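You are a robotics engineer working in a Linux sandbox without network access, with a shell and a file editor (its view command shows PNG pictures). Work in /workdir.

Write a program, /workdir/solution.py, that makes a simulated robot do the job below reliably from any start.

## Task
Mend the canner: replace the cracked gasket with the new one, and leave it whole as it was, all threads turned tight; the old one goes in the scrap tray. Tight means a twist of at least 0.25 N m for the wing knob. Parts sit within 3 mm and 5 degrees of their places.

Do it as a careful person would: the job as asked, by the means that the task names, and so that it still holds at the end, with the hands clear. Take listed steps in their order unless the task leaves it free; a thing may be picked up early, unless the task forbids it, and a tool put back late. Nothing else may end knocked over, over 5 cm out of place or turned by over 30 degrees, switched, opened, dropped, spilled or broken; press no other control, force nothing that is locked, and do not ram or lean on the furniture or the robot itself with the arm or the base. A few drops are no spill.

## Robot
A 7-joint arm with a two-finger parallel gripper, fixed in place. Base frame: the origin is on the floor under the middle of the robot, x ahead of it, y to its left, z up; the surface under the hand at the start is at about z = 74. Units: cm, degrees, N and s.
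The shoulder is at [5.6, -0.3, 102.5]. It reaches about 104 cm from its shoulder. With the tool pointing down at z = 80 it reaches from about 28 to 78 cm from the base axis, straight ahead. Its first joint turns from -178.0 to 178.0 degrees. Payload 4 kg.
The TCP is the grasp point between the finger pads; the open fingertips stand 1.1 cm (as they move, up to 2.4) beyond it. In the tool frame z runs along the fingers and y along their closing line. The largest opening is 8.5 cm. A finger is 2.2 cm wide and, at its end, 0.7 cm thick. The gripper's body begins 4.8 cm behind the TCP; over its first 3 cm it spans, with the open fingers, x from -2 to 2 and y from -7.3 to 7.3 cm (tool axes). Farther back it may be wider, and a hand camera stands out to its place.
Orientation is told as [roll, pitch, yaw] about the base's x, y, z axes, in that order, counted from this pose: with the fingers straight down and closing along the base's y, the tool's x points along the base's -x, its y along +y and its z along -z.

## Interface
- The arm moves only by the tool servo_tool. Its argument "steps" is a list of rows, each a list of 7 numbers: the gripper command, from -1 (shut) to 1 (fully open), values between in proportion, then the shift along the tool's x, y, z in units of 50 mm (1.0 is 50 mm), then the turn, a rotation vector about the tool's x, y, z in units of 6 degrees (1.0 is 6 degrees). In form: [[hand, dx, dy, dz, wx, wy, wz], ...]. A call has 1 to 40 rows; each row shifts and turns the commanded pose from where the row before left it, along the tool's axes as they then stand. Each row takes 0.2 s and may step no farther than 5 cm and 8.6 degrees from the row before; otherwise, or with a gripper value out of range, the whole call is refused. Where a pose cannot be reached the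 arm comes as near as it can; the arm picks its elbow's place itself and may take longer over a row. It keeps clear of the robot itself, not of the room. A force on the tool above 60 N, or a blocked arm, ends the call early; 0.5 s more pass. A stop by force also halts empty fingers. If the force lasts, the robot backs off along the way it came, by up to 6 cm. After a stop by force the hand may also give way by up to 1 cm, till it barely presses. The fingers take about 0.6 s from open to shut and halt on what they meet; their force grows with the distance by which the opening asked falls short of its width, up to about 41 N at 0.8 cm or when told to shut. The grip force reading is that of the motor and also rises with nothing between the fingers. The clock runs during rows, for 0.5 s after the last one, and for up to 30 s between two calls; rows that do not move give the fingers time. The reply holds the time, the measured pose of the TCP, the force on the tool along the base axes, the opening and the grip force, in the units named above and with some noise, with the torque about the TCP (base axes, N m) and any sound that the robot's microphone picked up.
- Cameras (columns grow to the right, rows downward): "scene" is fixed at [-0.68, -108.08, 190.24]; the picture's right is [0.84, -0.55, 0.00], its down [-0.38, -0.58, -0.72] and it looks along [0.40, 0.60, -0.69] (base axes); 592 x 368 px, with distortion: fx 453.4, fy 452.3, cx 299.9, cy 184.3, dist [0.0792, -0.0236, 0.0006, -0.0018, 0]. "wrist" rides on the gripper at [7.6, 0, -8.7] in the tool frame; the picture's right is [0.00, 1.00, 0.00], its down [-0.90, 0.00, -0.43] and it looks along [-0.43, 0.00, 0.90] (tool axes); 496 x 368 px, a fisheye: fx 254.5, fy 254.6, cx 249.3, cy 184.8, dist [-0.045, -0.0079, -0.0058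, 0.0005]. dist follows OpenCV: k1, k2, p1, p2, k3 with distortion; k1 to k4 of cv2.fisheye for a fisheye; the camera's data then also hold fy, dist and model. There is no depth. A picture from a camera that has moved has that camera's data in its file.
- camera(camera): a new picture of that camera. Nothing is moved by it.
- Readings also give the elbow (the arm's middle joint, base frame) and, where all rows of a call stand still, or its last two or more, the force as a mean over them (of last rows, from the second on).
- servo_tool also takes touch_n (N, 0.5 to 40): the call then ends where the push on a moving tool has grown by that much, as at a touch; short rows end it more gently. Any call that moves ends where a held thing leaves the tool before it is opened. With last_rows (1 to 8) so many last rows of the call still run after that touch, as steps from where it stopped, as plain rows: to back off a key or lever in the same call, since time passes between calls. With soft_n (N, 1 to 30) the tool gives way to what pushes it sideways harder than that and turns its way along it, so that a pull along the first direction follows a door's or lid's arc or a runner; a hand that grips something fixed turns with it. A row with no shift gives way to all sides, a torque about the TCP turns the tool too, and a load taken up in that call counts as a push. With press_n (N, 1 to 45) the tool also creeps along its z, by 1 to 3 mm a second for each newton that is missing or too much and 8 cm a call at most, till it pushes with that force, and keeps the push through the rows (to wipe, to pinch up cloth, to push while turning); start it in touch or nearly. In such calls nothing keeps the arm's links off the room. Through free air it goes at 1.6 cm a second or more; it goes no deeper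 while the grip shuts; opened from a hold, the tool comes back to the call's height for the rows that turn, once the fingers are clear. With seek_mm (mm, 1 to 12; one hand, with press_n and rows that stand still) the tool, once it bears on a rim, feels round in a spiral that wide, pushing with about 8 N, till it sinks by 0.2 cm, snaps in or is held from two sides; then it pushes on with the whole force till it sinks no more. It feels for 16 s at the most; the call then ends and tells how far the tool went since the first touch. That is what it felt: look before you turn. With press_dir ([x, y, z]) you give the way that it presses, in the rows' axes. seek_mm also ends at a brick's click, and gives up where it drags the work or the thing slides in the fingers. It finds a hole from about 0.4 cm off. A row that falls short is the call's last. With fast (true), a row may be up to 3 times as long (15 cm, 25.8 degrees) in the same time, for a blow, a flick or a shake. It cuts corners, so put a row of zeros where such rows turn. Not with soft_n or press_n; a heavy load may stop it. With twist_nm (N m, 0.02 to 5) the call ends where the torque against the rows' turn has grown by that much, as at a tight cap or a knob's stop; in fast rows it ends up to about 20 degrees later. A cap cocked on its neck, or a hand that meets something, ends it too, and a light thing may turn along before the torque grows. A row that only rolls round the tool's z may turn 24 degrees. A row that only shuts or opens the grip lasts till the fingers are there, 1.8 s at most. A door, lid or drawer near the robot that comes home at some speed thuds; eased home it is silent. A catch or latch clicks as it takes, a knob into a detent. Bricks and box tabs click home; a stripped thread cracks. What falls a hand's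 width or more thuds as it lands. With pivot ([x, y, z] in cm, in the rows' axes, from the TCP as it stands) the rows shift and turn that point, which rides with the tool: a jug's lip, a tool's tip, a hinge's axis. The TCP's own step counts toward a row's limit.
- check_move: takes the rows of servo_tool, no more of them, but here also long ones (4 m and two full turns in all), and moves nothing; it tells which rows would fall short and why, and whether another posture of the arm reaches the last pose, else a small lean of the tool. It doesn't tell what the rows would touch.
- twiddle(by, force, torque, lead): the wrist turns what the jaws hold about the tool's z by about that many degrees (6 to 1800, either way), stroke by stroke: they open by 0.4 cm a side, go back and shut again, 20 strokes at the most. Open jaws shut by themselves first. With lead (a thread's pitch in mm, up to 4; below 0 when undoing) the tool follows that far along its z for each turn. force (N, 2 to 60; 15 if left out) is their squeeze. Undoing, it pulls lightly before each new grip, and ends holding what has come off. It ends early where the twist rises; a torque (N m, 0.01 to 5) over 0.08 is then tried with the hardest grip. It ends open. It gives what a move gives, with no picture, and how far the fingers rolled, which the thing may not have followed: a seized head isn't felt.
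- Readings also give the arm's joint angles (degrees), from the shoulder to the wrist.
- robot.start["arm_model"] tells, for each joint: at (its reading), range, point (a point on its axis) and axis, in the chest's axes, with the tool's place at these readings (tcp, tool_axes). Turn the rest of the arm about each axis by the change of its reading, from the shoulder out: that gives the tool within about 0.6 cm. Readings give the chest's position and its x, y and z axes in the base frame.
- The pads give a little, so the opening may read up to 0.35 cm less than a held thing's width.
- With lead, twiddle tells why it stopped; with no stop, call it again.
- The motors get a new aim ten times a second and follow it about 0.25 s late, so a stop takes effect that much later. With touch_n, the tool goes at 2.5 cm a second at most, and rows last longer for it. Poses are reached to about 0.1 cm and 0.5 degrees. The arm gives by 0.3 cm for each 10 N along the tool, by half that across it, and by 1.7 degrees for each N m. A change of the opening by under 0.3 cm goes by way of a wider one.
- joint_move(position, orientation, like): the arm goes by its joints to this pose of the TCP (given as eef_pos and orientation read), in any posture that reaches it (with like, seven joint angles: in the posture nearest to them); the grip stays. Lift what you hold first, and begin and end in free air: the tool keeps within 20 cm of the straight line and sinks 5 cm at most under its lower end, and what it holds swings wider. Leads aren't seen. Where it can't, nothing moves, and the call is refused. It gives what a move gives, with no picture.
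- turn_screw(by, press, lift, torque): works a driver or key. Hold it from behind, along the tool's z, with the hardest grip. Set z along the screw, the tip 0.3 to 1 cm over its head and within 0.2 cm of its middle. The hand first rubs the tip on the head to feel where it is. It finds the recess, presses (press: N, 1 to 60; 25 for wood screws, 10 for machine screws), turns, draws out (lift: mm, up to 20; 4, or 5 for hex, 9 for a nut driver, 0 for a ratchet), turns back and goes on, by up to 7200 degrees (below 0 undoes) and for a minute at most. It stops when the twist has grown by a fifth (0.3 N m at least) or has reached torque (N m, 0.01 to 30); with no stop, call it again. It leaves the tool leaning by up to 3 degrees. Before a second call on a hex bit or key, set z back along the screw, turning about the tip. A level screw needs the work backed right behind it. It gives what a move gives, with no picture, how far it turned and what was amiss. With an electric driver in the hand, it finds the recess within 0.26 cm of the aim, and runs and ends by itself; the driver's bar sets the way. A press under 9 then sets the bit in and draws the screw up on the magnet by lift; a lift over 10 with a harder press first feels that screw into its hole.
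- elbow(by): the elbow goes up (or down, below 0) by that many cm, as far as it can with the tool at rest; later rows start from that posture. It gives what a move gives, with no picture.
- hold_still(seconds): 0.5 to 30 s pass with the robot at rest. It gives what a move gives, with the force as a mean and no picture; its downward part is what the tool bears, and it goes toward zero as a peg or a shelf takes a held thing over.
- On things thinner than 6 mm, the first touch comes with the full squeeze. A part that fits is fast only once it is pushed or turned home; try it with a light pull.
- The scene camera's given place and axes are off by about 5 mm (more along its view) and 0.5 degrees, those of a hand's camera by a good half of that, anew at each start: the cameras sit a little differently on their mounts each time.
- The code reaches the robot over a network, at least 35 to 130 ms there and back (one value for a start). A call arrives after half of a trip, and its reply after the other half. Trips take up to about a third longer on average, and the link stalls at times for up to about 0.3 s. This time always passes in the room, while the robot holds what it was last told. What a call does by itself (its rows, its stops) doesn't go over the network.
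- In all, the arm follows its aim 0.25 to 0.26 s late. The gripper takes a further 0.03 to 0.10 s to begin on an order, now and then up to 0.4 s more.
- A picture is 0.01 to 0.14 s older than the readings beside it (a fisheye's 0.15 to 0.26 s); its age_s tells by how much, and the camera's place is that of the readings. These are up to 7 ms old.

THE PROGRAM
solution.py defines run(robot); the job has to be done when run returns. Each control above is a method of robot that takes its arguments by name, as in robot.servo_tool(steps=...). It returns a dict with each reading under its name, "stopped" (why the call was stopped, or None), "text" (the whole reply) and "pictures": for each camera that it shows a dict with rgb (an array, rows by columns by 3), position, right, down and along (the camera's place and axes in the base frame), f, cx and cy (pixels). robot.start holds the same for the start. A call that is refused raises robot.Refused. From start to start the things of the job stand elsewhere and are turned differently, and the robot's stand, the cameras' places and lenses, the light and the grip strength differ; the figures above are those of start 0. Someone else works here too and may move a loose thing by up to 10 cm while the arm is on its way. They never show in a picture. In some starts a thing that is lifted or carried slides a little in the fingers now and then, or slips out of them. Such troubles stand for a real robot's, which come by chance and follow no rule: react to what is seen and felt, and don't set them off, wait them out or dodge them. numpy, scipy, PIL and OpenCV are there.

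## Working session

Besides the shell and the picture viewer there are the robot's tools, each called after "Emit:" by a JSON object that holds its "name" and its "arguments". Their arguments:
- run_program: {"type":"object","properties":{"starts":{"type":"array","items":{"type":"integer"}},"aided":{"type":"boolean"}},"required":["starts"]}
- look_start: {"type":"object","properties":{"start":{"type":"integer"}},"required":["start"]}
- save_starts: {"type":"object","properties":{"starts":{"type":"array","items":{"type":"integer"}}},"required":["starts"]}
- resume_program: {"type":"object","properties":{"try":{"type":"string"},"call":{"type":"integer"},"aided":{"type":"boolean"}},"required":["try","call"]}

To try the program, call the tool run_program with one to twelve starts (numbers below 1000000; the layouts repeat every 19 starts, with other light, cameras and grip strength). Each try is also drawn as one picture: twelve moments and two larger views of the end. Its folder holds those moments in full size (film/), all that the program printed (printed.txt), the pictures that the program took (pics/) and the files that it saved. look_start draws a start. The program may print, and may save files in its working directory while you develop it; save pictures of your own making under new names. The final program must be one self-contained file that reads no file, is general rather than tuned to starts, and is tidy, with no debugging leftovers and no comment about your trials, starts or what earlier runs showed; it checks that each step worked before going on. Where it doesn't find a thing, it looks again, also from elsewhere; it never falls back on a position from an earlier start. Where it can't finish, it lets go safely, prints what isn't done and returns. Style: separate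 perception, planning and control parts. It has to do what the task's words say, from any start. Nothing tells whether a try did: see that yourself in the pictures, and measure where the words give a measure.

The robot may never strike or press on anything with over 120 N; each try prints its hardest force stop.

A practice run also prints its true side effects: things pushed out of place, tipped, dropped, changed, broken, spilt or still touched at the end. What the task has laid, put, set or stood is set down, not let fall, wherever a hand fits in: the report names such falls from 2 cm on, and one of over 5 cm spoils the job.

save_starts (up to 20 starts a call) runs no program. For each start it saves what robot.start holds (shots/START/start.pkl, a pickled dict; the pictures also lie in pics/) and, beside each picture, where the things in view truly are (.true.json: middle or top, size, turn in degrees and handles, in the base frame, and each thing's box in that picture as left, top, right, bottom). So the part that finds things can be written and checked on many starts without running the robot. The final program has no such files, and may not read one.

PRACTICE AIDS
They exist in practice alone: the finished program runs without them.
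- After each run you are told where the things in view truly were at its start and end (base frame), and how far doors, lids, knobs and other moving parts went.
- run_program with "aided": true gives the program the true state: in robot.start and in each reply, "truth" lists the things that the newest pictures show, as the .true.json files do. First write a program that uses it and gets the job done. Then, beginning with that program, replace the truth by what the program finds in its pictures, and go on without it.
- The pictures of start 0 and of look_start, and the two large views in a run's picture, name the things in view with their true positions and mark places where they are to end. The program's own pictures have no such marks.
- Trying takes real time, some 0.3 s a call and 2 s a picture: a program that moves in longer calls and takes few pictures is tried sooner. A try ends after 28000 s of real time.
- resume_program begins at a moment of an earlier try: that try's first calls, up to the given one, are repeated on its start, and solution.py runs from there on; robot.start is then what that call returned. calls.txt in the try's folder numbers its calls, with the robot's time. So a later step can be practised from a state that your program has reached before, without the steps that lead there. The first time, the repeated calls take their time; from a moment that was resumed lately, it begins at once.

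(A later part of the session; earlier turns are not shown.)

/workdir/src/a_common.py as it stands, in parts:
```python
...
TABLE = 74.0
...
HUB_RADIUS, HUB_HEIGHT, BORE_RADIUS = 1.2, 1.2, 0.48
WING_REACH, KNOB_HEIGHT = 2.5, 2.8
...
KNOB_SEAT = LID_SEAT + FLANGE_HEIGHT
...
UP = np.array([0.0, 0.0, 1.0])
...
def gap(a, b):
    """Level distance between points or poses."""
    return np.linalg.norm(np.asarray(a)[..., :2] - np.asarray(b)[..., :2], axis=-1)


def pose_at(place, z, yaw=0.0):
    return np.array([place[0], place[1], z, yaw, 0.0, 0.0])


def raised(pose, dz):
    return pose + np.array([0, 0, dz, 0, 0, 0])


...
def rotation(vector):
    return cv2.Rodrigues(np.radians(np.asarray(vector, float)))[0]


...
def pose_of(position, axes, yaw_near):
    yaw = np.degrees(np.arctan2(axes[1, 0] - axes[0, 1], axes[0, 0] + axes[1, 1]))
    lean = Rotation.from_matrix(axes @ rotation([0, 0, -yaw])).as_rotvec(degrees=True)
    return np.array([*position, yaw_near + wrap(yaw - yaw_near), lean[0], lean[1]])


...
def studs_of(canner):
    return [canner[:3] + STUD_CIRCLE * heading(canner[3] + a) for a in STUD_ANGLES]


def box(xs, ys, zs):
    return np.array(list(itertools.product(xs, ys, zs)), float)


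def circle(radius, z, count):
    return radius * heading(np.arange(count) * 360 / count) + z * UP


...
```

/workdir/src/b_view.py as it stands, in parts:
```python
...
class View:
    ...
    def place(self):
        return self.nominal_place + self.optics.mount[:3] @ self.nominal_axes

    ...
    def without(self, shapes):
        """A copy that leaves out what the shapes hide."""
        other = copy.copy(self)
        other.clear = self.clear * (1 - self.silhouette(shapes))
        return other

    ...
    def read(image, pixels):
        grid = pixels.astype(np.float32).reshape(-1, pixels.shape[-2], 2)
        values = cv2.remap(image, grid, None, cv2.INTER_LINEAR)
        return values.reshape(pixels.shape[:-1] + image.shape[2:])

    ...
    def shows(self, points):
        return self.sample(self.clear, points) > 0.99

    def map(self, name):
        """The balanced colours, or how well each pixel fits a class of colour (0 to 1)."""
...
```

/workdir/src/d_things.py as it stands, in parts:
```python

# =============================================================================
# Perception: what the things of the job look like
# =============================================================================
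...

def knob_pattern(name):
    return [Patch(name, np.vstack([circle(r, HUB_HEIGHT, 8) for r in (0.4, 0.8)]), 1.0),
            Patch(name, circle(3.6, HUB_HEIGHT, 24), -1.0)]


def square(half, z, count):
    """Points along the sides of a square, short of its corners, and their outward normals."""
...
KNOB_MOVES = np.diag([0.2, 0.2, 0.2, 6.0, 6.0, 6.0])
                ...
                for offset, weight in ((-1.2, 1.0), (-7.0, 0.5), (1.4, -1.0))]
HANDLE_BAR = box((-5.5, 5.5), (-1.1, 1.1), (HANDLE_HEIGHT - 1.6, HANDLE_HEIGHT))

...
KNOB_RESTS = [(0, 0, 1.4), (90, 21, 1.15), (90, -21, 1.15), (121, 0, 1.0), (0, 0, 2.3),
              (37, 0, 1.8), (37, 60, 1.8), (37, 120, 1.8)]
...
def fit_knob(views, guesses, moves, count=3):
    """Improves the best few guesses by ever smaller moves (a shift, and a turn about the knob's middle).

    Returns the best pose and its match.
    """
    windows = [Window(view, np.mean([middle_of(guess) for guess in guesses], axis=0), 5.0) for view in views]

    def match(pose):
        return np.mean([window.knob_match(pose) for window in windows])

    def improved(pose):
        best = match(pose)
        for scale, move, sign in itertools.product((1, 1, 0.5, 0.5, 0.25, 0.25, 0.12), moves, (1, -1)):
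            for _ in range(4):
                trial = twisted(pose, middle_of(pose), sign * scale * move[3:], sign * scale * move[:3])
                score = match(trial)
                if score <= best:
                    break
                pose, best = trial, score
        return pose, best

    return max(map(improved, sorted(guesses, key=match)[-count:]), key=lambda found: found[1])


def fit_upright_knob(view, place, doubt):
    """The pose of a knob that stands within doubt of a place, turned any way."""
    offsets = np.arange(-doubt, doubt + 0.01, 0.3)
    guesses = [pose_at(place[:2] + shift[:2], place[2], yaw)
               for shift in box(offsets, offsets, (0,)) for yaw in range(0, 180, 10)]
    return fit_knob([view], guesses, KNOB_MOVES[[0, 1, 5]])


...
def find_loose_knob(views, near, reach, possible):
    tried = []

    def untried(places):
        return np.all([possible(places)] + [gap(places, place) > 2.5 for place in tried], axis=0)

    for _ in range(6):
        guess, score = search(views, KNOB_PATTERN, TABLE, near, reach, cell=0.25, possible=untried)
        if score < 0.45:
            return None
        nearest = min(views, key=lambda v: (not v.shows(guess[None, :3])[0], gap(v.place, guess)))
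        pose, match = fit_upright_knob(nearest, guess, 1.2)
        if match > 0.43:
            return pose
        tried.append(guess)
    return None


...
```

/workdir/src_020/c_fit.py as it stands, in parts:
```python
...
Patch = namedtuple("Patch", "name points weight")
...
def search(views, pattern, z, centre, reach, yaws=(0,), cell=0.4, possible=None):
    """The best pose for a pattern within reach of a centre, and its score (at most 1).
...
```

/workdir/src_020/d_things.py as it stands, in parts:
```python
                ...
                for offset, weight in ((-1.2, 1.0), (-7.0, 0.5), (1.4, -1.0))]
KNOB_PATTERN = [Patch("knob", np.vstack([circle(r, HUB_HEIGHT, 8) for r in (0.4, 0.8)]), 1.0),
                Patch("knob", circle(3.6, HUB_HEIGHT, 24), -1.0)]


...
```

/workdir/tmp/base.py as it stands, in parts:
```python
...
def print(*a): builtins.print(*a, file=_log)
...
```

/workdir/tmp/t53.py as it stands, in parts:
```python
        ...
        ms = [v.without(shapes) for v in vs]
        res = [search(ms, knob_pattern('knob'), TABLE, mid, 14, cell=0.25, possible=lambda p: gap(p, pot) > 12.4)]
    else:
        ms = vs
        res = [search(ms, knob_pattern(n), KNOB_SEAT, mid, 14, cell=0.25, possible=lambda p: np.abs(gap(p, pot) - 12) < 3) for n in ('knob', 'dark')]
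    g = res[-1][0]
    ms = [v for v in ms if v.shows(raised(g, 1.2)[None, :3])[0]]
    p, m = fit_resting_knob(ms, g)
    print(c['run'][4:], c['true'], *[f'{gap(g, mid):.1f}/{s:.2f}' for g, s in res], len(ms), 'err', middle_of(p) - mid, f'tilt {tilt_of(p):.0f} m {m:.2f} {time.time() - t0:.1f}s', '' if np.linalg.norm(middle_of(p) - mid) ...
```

```bash
cd /workdir && python3 - <<'EOF'
def sub(f, a, b):
    s = open(f).read(); assert s.count(a) == 1, (f, a, s.count(a)); open(f, 'w').write(s.replace(a, b))
f = 'src/d_things.py'
sub(f, '''def knob_pattern(name):
    return [Patch(name, np.vstack([circle(r, HUB_HEIGHT, 8) for r in (0.4, 0.8)]), 1.0),
            Patch(name, circle(3.6, HUB_HEIGHT, 24), -1.0)]


''', '')
sub(f, '''HANDLE_BAR = box(''', '''KNOB_PATTERN = [Patch("knob", np.vstack([circle(r, HUB_HEIGHT, 8) for r in (0.4, 0.8)]), 1.0),
                Patch("knob", circle(3.6, HUB_HEIGHT, 24), -1.0)]
HANDLE_BAR = box(''')
sub(f, '''    return max(map(improved, sorted(guesses, key=match)[-count:]), key=lambda found: found[1])
''', '''    likely = sorted(guesses, key=windows[0].knob_match)[-30 * count:]
    return max(map(improved, sorted(likely, key=match)[-count:]), key=lambda found: found[1])
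''')
s = open(f).read()
a = s.index('def fit_upright_knob'); b = s.index('# =============================================================================\n# Perception: where the things are')
s = s[:a] + '''def shifted_about(poses, reach, step):
    offsets = np.arange(-reach, reach + 0.01, step)
    return [pose + shift for shift in np.pad(box(offsets, offsets, (0,)), ((0, 0), (0, 3))) for pose in poses]


def fit_upright_knob(view, place, doubt):
    """The pose of a knob that stands within doubt of a place, turned any way."""
    poses = [pose_at(place, place[2], yaw) for yaw in range(0, 180, 10)]
    return fit_knob([view], shifted_about(poses, doubt, 0.3), KNOB_MOVES[[0, 1, 5]])


def fit_resting_knob(views, place):
    """The pose of a knob that stands, lies or leans near a place."""
    poses = []
    for tilt, spin, height in KNOB_RESTS:
        for yaw in range(0, 360 if tilt else 180, 15):
            axes = rotation(yaw * UP) @ rotation([tilt, 0, 0]) @ rotation(spin * UP)
            poses.append(pose_of(place[:3] + height * UP - KNOB_HEIGHT / 2 * axes[:, 2], axes, 0))
    return fit_knob(views, shifted_about(poses, 1.0, 0.5), KNOB_MOVES, count=8)


''' + s[b:]
open(f, 'w').write(s)
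s = open('tmp/t53.py').read()
s = s.replace("knob_pattern('knob')", "KNOB_PATTERN").replace("knob_pattern(n)", "KNOB_PATTERN").replace("('knob', 'dark')", "('knob',)")
s = s.replace("    p, m = fit_resting_knob(ms, g)\n", """    ms.sort(key=lambda v: gap(v.place, g))
    if not ms: print('unseen'); continue
    p, m = fit_resting_knob(ms, g)
    fp = []
    for z, vv, poss in ((TABLE, [v.without(shapes) for v in vs], lambda p: (gap(p, pot) > 12.4)), (KNOB_SEAT, vs, lambda p: np.abs(gap(p, pot) - 12) < 3)):
        others = [t['centre'] for v in vs for t in v.truth if t['name'] == 'wing knob'] + studs_of(pot)[c['index'] + 1:] + [mid]
        g2, s2 = search(vv, KNOB_PATTERN, z, mid, 14, cell=0.25, possible=lambda p: poss(p) & np.all([gap(p, o) > 3.5 for o in others], axis=0))
        vv = sorted([v for v in vv if v.shows(raised(g2, 1.2)[None, :3])[0]], key=lambda v: gap(v.place, g2))
        fp.append(f'{s2:.2f}' + (f'/{fit_resting_knob(vv, g2)[1]:.2f}({len(vv)})' if s2 > 0.45 and vv else ''))
""").replace("else 'BAD')", "else 'BAD', 'false', *fp)")
open('tmp/t53.py', 'w').write(s)
EOF
cd tmp && (python3 t53.py A 0 > o0 & python3 t53.py A 1 > o1; wait; cat o0 o1); (python3 t53.py B 0 > o0 & python3 t53.py B 1 > o1; wait; echo; cat o0 o1)
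```

```text
start41 [68.3  9.6 91.9  0. ] 0.6/0.91 3 err [-0.1  -0.02  0.13] tilt 0 m 0.73 6.7s  false 0.42 0.53/0.21(3)
start41 [ 61.5 -12.   90.7  90. ] 0.9/0.87 3 err [-0.15  0.    0.05] tilt 91 m 0.64 5.7s  false 0.60/0.24(1) 0.43
start43 [51.8  5.6 90.7 90. ] 0.6/0.93 3 err [0.12 0.   0.  ] tilt 89 m 0.68 6.6s  false 0.34 0.68/0.26(3)
start44 [57.2 36.  91.9  0. ] 0.6/0.82 3 err [-0.05  0.    0.05] tilt 0 m 0.67 5.5s  false 0.54/0.21(1) 0.21
start44 [ 36.8  31.2  90.6 117. ] 0.8/0.93 3 err [0.  0.1 0. ] tilt 118 m 0.73 5.9s  false 0.31 0.63/0.23(2)
start45 [ 43.7 -30.7  75.1  90. ] 0.8/1.00 1 err [ 0.05 -0.15  0.25] tilt 90 m 0.72 2.3s  false 0.37 -1.00
start46 [ 66.7 -12.9  91.9   0. ] 0.5/0.82 3 err [-0.17  0.   -0.  ] tilt 2 m 0.64 5.6s  false 0.63/0.25(1) 0.27
start46 [46.6 -1.2 91.9  0. ] 0.5/0.83 3 err [-0.15  0.05  0.2 ] tilt 0 m 0.64 6.0s  false 0.55/0.31(2) 0.17
start47 [46.  -0.3 91.9  0. ] 1.5/0.78 3 err [0.05 0.1  0.1 ] tilt 1 m 0.66 3.3s  false 0.40 0.39
start48 [77.8  5.8 75.4  0. ] 0.0/1.00 3 err [-0.1   0.1   0.05] tilt 1 m 0.71 3.3s  false 0.01 -1.00
start48 [ 50.5 -22.9  91.4  37. ] 0.8/0.78 3 err [0.02 0.15 0.13] tilt 36 m 0.62 9.5s  false 0.62/0.31(3) 0.60/0.19(3)
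start49 [48.   0.9 91.9  0. ] 1.5/0.83 3 err [0.1 0.1 0.1] tilt 0 m 0.67 3.5s  false 0.33 0.43
start53 [75.5 19.6 75.1 90. ] 1.1/1.00 3 err [-0.05  0.05  0.  ] tilt 95 m 0.64 6.2s  false 0.67/0.17(2) 0.32
start53 [ 39.7  35.3  75.  121. ] 0.7/0.56 1 err [0.43 0.3  0.15] tilt 61 m 0.45 2.3s BAD false 0.36 0.38
start54 [46.7  1.  91.9  0. ] 1.3/0.87 3 err [ 0.05 -0.05  0.1 ] tilt 1 m 0.63 3.4s  false 0.38 0.36
start55 [68.8  3.5 91.9  0. ] 0.2/0.89 3 err [0.1  0.05 0.05] tilt 1 m 0.71 3.3s  false 0.37 0.39
start55 [ 64.8 -19.4  91.9   0. ] 0.8/0.80 3 err [0.15 0.13 0.07] tilt 1 m 0.66 3.3s  false 0.44 0.30
start56 [54.6 15.  75.1 90. ] 0.9/0.86 3 err [-0.05  0.15 -0.25] tilt 88 m 0.57 6.0s  false 0.46/0.28(2) 0.44
start41 [46.7  0.8 91.9  0. ] 0.9/0.82 3 err [-0.15  0.05  0.12] tilt 1 m 0.64 3.4s  false 0.40 0.27
start43 [69.5 -4.4 91.9  0. ] 0.6/0.79 3 err [0.05 0.07 0.03] tilt 1 m 0.70 6.2s  false 0.54/0.16(2) 0.39
start43 [ 49.3 -15.8  91.4  38. ] 0.6/0.90 3 err [0.   0.15 0.08] tilt 40 m 0.84 3.5s  false 0.36 0.44
start44 [40.1 51.7 91.9  0. ] 0.6/0.91 3 err [-0.1   0.    0.05] tilt 1 m 0.74 6.6s  false 0.30 0.71/0.24(3)
start45 [68.4 11.7 91.9  0. ] 0.2/0.92 3 err [ 0.   -0.12  0.08] tilt 1 m 0.75 6.3s  false 0.33 0.45/0.18(3)
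start45 [ 62.8 -26.4  75.1  90. ] 1.0/0.99 3 err [ 0.   -0.07  0.07] tilt 87 m 0.67 5.9s  false 0.76/0.29(2) 0.05
start46 [65.6 10.5 75.4  0. ] 0.4/0.80 2 err [-0.1  -0.05 -0.05] tilt 4 m 0.66 5.9s  false 0.26 0.61/0.22(3)
start47 [68.8 -4.5 91.9  0. ] 0.6/0.90 3 err [ 0.   -0.02  0.07] tilt 2 m 0.70 6.6s  false 0.59/0.18(3) 0.41
start47 [ 53.7 -22.2  91.9   0. ] 0.8/0.72 3 err [0.05 0.03 0.07] tilt 2 m 0.67 9.2s  false 0.69/0.32(2) 0.57/0.20(3)
start48 [46.3 -1.9 91.4 36. ] 0.6/0.96 3 err [-0.03  0.12  0.2 ] tilt 35 m 0.65 3.2s  false 0.33 0.35
start49 [ 67.6 -11.4  91.9   0. ] 0.8/0.81 3 err [ 0.15  0.1  -0.  ] tilt 1 m 0.65 8.4s  false 0.60/0.18(2) 0.46/0.33(1)
start49 [ 47.2 -22.3  91.9   0. ] 0.8/0.75 3 err [0.15 0.   0.05] tilt 1 m 0.65 3.3s  false 0.40 0.44
start53 [52.5 34.3 91.9  0. ] 0.6/0.92 3 err [-0.08  0.    0.05] tilt 0 m 0.73 9.2s  false 0.49/0.19(2) 0.60/0.25(3)
start54 [65.1 15.3 91.9  0. ] 0.2/0.93 3 err [-0.   -0.1   0.15] tilt 2 m 0.74 6.4s  false 0.40 0.48/0.16(3)
start54 [ 53.  -25.   75.1  90. ] 0.9/0.99 3 err [ 0.   -0.2  -0.15] tilt 90 m 0.72 5.3s  false 0.77/0.29(1) 0.13
start55 [47.  -4.4 91.9  0. ] 0.7/0.84 3 err [0.1  0.05 0.  ] tilt 1 m 0.66 3.3s  false 0.35 0.17
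start56 [ 65.2 -12.4  90.7 113. ] 1.1/0.68 3 err [-0.02  0.   -0.05] tilt 116 m 0.47 8.9s  false 0.77/0.33(3) 0.53/0.34(2)
start56 [ 47.9 -10.1  90.7  90. ] 0.6/0.93 3 err [ 0.02 -0.05 -0.1 ] tilt 90 m 0.68 3.2s  false 0.34 0.34

start41 [68.3  9.6 91.9  0. ] 0.4/0.89 3 err [-0.12 -0.02  0.2 ] tilt 1 m 0.72 7.9s  false 0.48/0.21(1) 0.50/0.24(2)
start41 [ 61.5 -12.   90.7  90. ] 1.6/0.78 3 err [-0.18  0.03  0.02] tilt 89 m 0.66 8.5s  false 0.67/0.29(1) 0.49/0.26(3)
start43 [51.8  5.6 90.7 90. ] 0.2/0.94 3 err [ 0.1   0.05 -0.02] tilt 87 m 0.65 6.4s  false 0.33 0.70/0.27(3)
start44 [57.2 36.  91.9  0. ] 0.8/0.67 3 err [-0.05  0.02  0.07] tilt 1 m 0.66 5.4s  false 0.52/0.19(1) 0.20
start44 [ 36.8  31.2  90.6 117. ] 0.8/0.97 3 err [-0.05  0.1  -0.1 ] tilt 117 m 0.73 6.2s  false 0.34 0.51/0.19(3)
start45 [ 43.7 -30.7  75.1  90. ] 0.6/0.93 3 err [ 0.05 -0.13  0.08] tilt 89 m 0.63 5.9s  false 0.66/0.40(2) -1.00
start46 [ 66.7 -12.9  91.9   0. ] 0.2/0.88 3 err [-0.13  0.05  0.17] tilt 1 m 0.70 5.6s  false 0.57/0.20(1) 0.36
start46 [46.6 -1.2 91.9  0. ] 0.6/0.93 3 err [-0.13  0.05  0.22] tilt 1 m 0.72 6.0s  false 0.59/0.34(2) 0.26
start47 [46.  -0.3 91.9  0. ] 0.6/0.83 3 err [0.03 0.07 0.13] tilt 0 m 0.68 3.3s  false 0.39 0.37
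start48 [77.8  5.8 75.4  0. ] 0.4/1.00 3 err [-0.1  0.1  0.2] tilt 1 m 0.81 3.3s  false 0.00 -1.00
start48 [ 50.5 -22.9  91.4  37. ] 0.8/0.78 3 err [0.   0.15 0.2 ] tilt 38 m 0.65 8.9s  false 0.67/0.28(3) 0.49/0.22(2)
start49 [48.   0.9 91.9  0. ] 1.3/0.85 3 err [0.1  0.05 0.05] tilt 1 m 0.68 3.2s  false 0.33 0.29
start53 [75.5 19.6 75.1 90. ] 0.9/1.00 3 err [-0.1  -0.05 -0.05] tilt 91 m 0.66 8.4s  false 0.58/0.16(3) 0.75/0.39(1)
start53 [ 39.7  35.3  75.  121. ] 0.5/0.99 3 err [-0.05 -0.05 -0.05] tilt 124 m 0.77 3.2s  false 0.27 0.27
start54 [46.7  1.  91.9  0. ] 0.2/0.94 3 err [ 0.07 -0.05  0.1 ] tilt 0 m 0.70 2.9s  false 0.43 0.25
start55 [68.8  3.5 91.9  0. ] 0.2/0.93 3 err [0.1  0.05 0.07] tilt 1 m 0.75 3.0s  false 0.37 0.36
start55 [ 64.8 -19.4  91.9   0. ] 0.8/0.83 3 err [0.17 0.13 0.07] tilt 1 m 0.67 2.9s  false 0.43 0.32
start56 [54.6 15.  75.1 90. ] 1.5/0.87 3 err [-0.08  0.05 -0.23] tilt 88 m 0.65 5.1s  false 0.25 0.51/0.23(1)
start41 [46.7  0.8 91.9  0. ] 0.5/0.92 3 err [-0.15  0.05  0.12] tilt 1 m 0.70 3.3s  false 0.43 0.31
start43 [69.5 -4.4 91.9  0. ] 0.6/0.83 3 err [0.05 0.1  0.05] tilt 1 m 0.73 5.8s  false 0.54/0.17(2) 0.39
start43 [ 49.3 -15.8  91.4  38. ] 0.6/0.89 3 err [0.   0.15 0.07] tilt 39 m 0.82 5.9s  false 0.40 0.59/0.21(2)
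start44 [40.1 51.7 91.9  0. ] 0.6/0.89 3 err [-0.07  0.    0.08] tilt 2 m 0.73 5.3s  false 0.34 0.71/0.33(1)
start45 [68.4 11.7 91.9  0. ] 0.5/0.89 3 err [ 0.   -0.12  0.05] tilt 1 m 0.75 3.2s  false 0.33 0.42
start45 [ 62.8 -26.4  75.1  90. ] 1.3/1.00 3 err [ 0.05 -0.05  0.07] tilt 90 m 0.70 9.0s  false 0.70/0.27(3) 0.65/0.33(2)
start46 [65.6 10.5 75.4  0. ] 0.4/0.80 1 err [-0.15 -0.05  0.23] tilt 2 m 0.76 4.9s  false 0.25 0.56/0.21(2)
start47 [68.8 -4.5 91.9  0. ] 0.5/0.85 3 err [0.  0.  0.1] tilt 1 m 0.71 5.9s  false 0.60/0.20(2) 0.36
start47 [ 53.7 -22.2  91.9   0. ] 0.8/0.74 3 err [0.08 0.02 0.15] tilt 3 m 0.67 8.6s  false 0.69/0.32(2) 0.66/0.27(2)
start48 [46.3 -1.9 91.4 36. ] 0.3/0.98 3 err [-0.05  0.1   0.17] tilt 35 m 0.63 6.3s  false 0.31 0.55/0.24(3)
start49 [ 67.6 -11.4  91.9   0. ] 0.7/0.82 3 err [ 0.15  0.1  -0.  ] tilt 1 m 0.67 5.9s  false 0.53/0.16(2) 0.42
start49 [ 47.2 -22.3  91.9   0. ] 0.3/0.85 3 err [0.13 0.02 0.05] tilt 1 m 0.74 5.4s  false 0.47/0.16(1) 0.43
start53 [52.5 34.3 91.9  0. ] 0.6/0.88 3 err [-0.1 -0.   0.1] tilt 1 m 0.70 9.0s  false 0.50/0.23(2) 0.51/0.28(3)
start54 [65.1 15.3 91.9  0. ] 0.6/0.91 3 err [ 0.   -0.07  0.1 ] tilt 2 m 0.73 5.7s  false 0.40 0.46/0.20(2)
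start54 [ 53.  -25.   75.1  90. ] 0.7/0.99 3 err [ 0.05 -0.05  0.05] tilt 90 m 0.72 6.0s  false 0.74/0.26(3) 0.00
start55 [47.  -4.4 91.9  0. ] 0.7/0.83 3 err [0.07 0.1  0.05] tilt 1 m 0.66 3.0s  false 0.42 0.19
start56 [ 65.2 -12.4  90.7 113. ] 1.5/0.64 3 err [-0.05 -0.05 -0.05] tilt 116 m 0.48 8.7s  false 0.78/0.31(3) 0.52/0.23(3)
start56 [ 47.9 -10.1  90.7  90. ] 0.4/0.97 3 err [-0.  -0.  -0.1] tilt 92 m 0.65 2.9s  false 0.37 0.35
```

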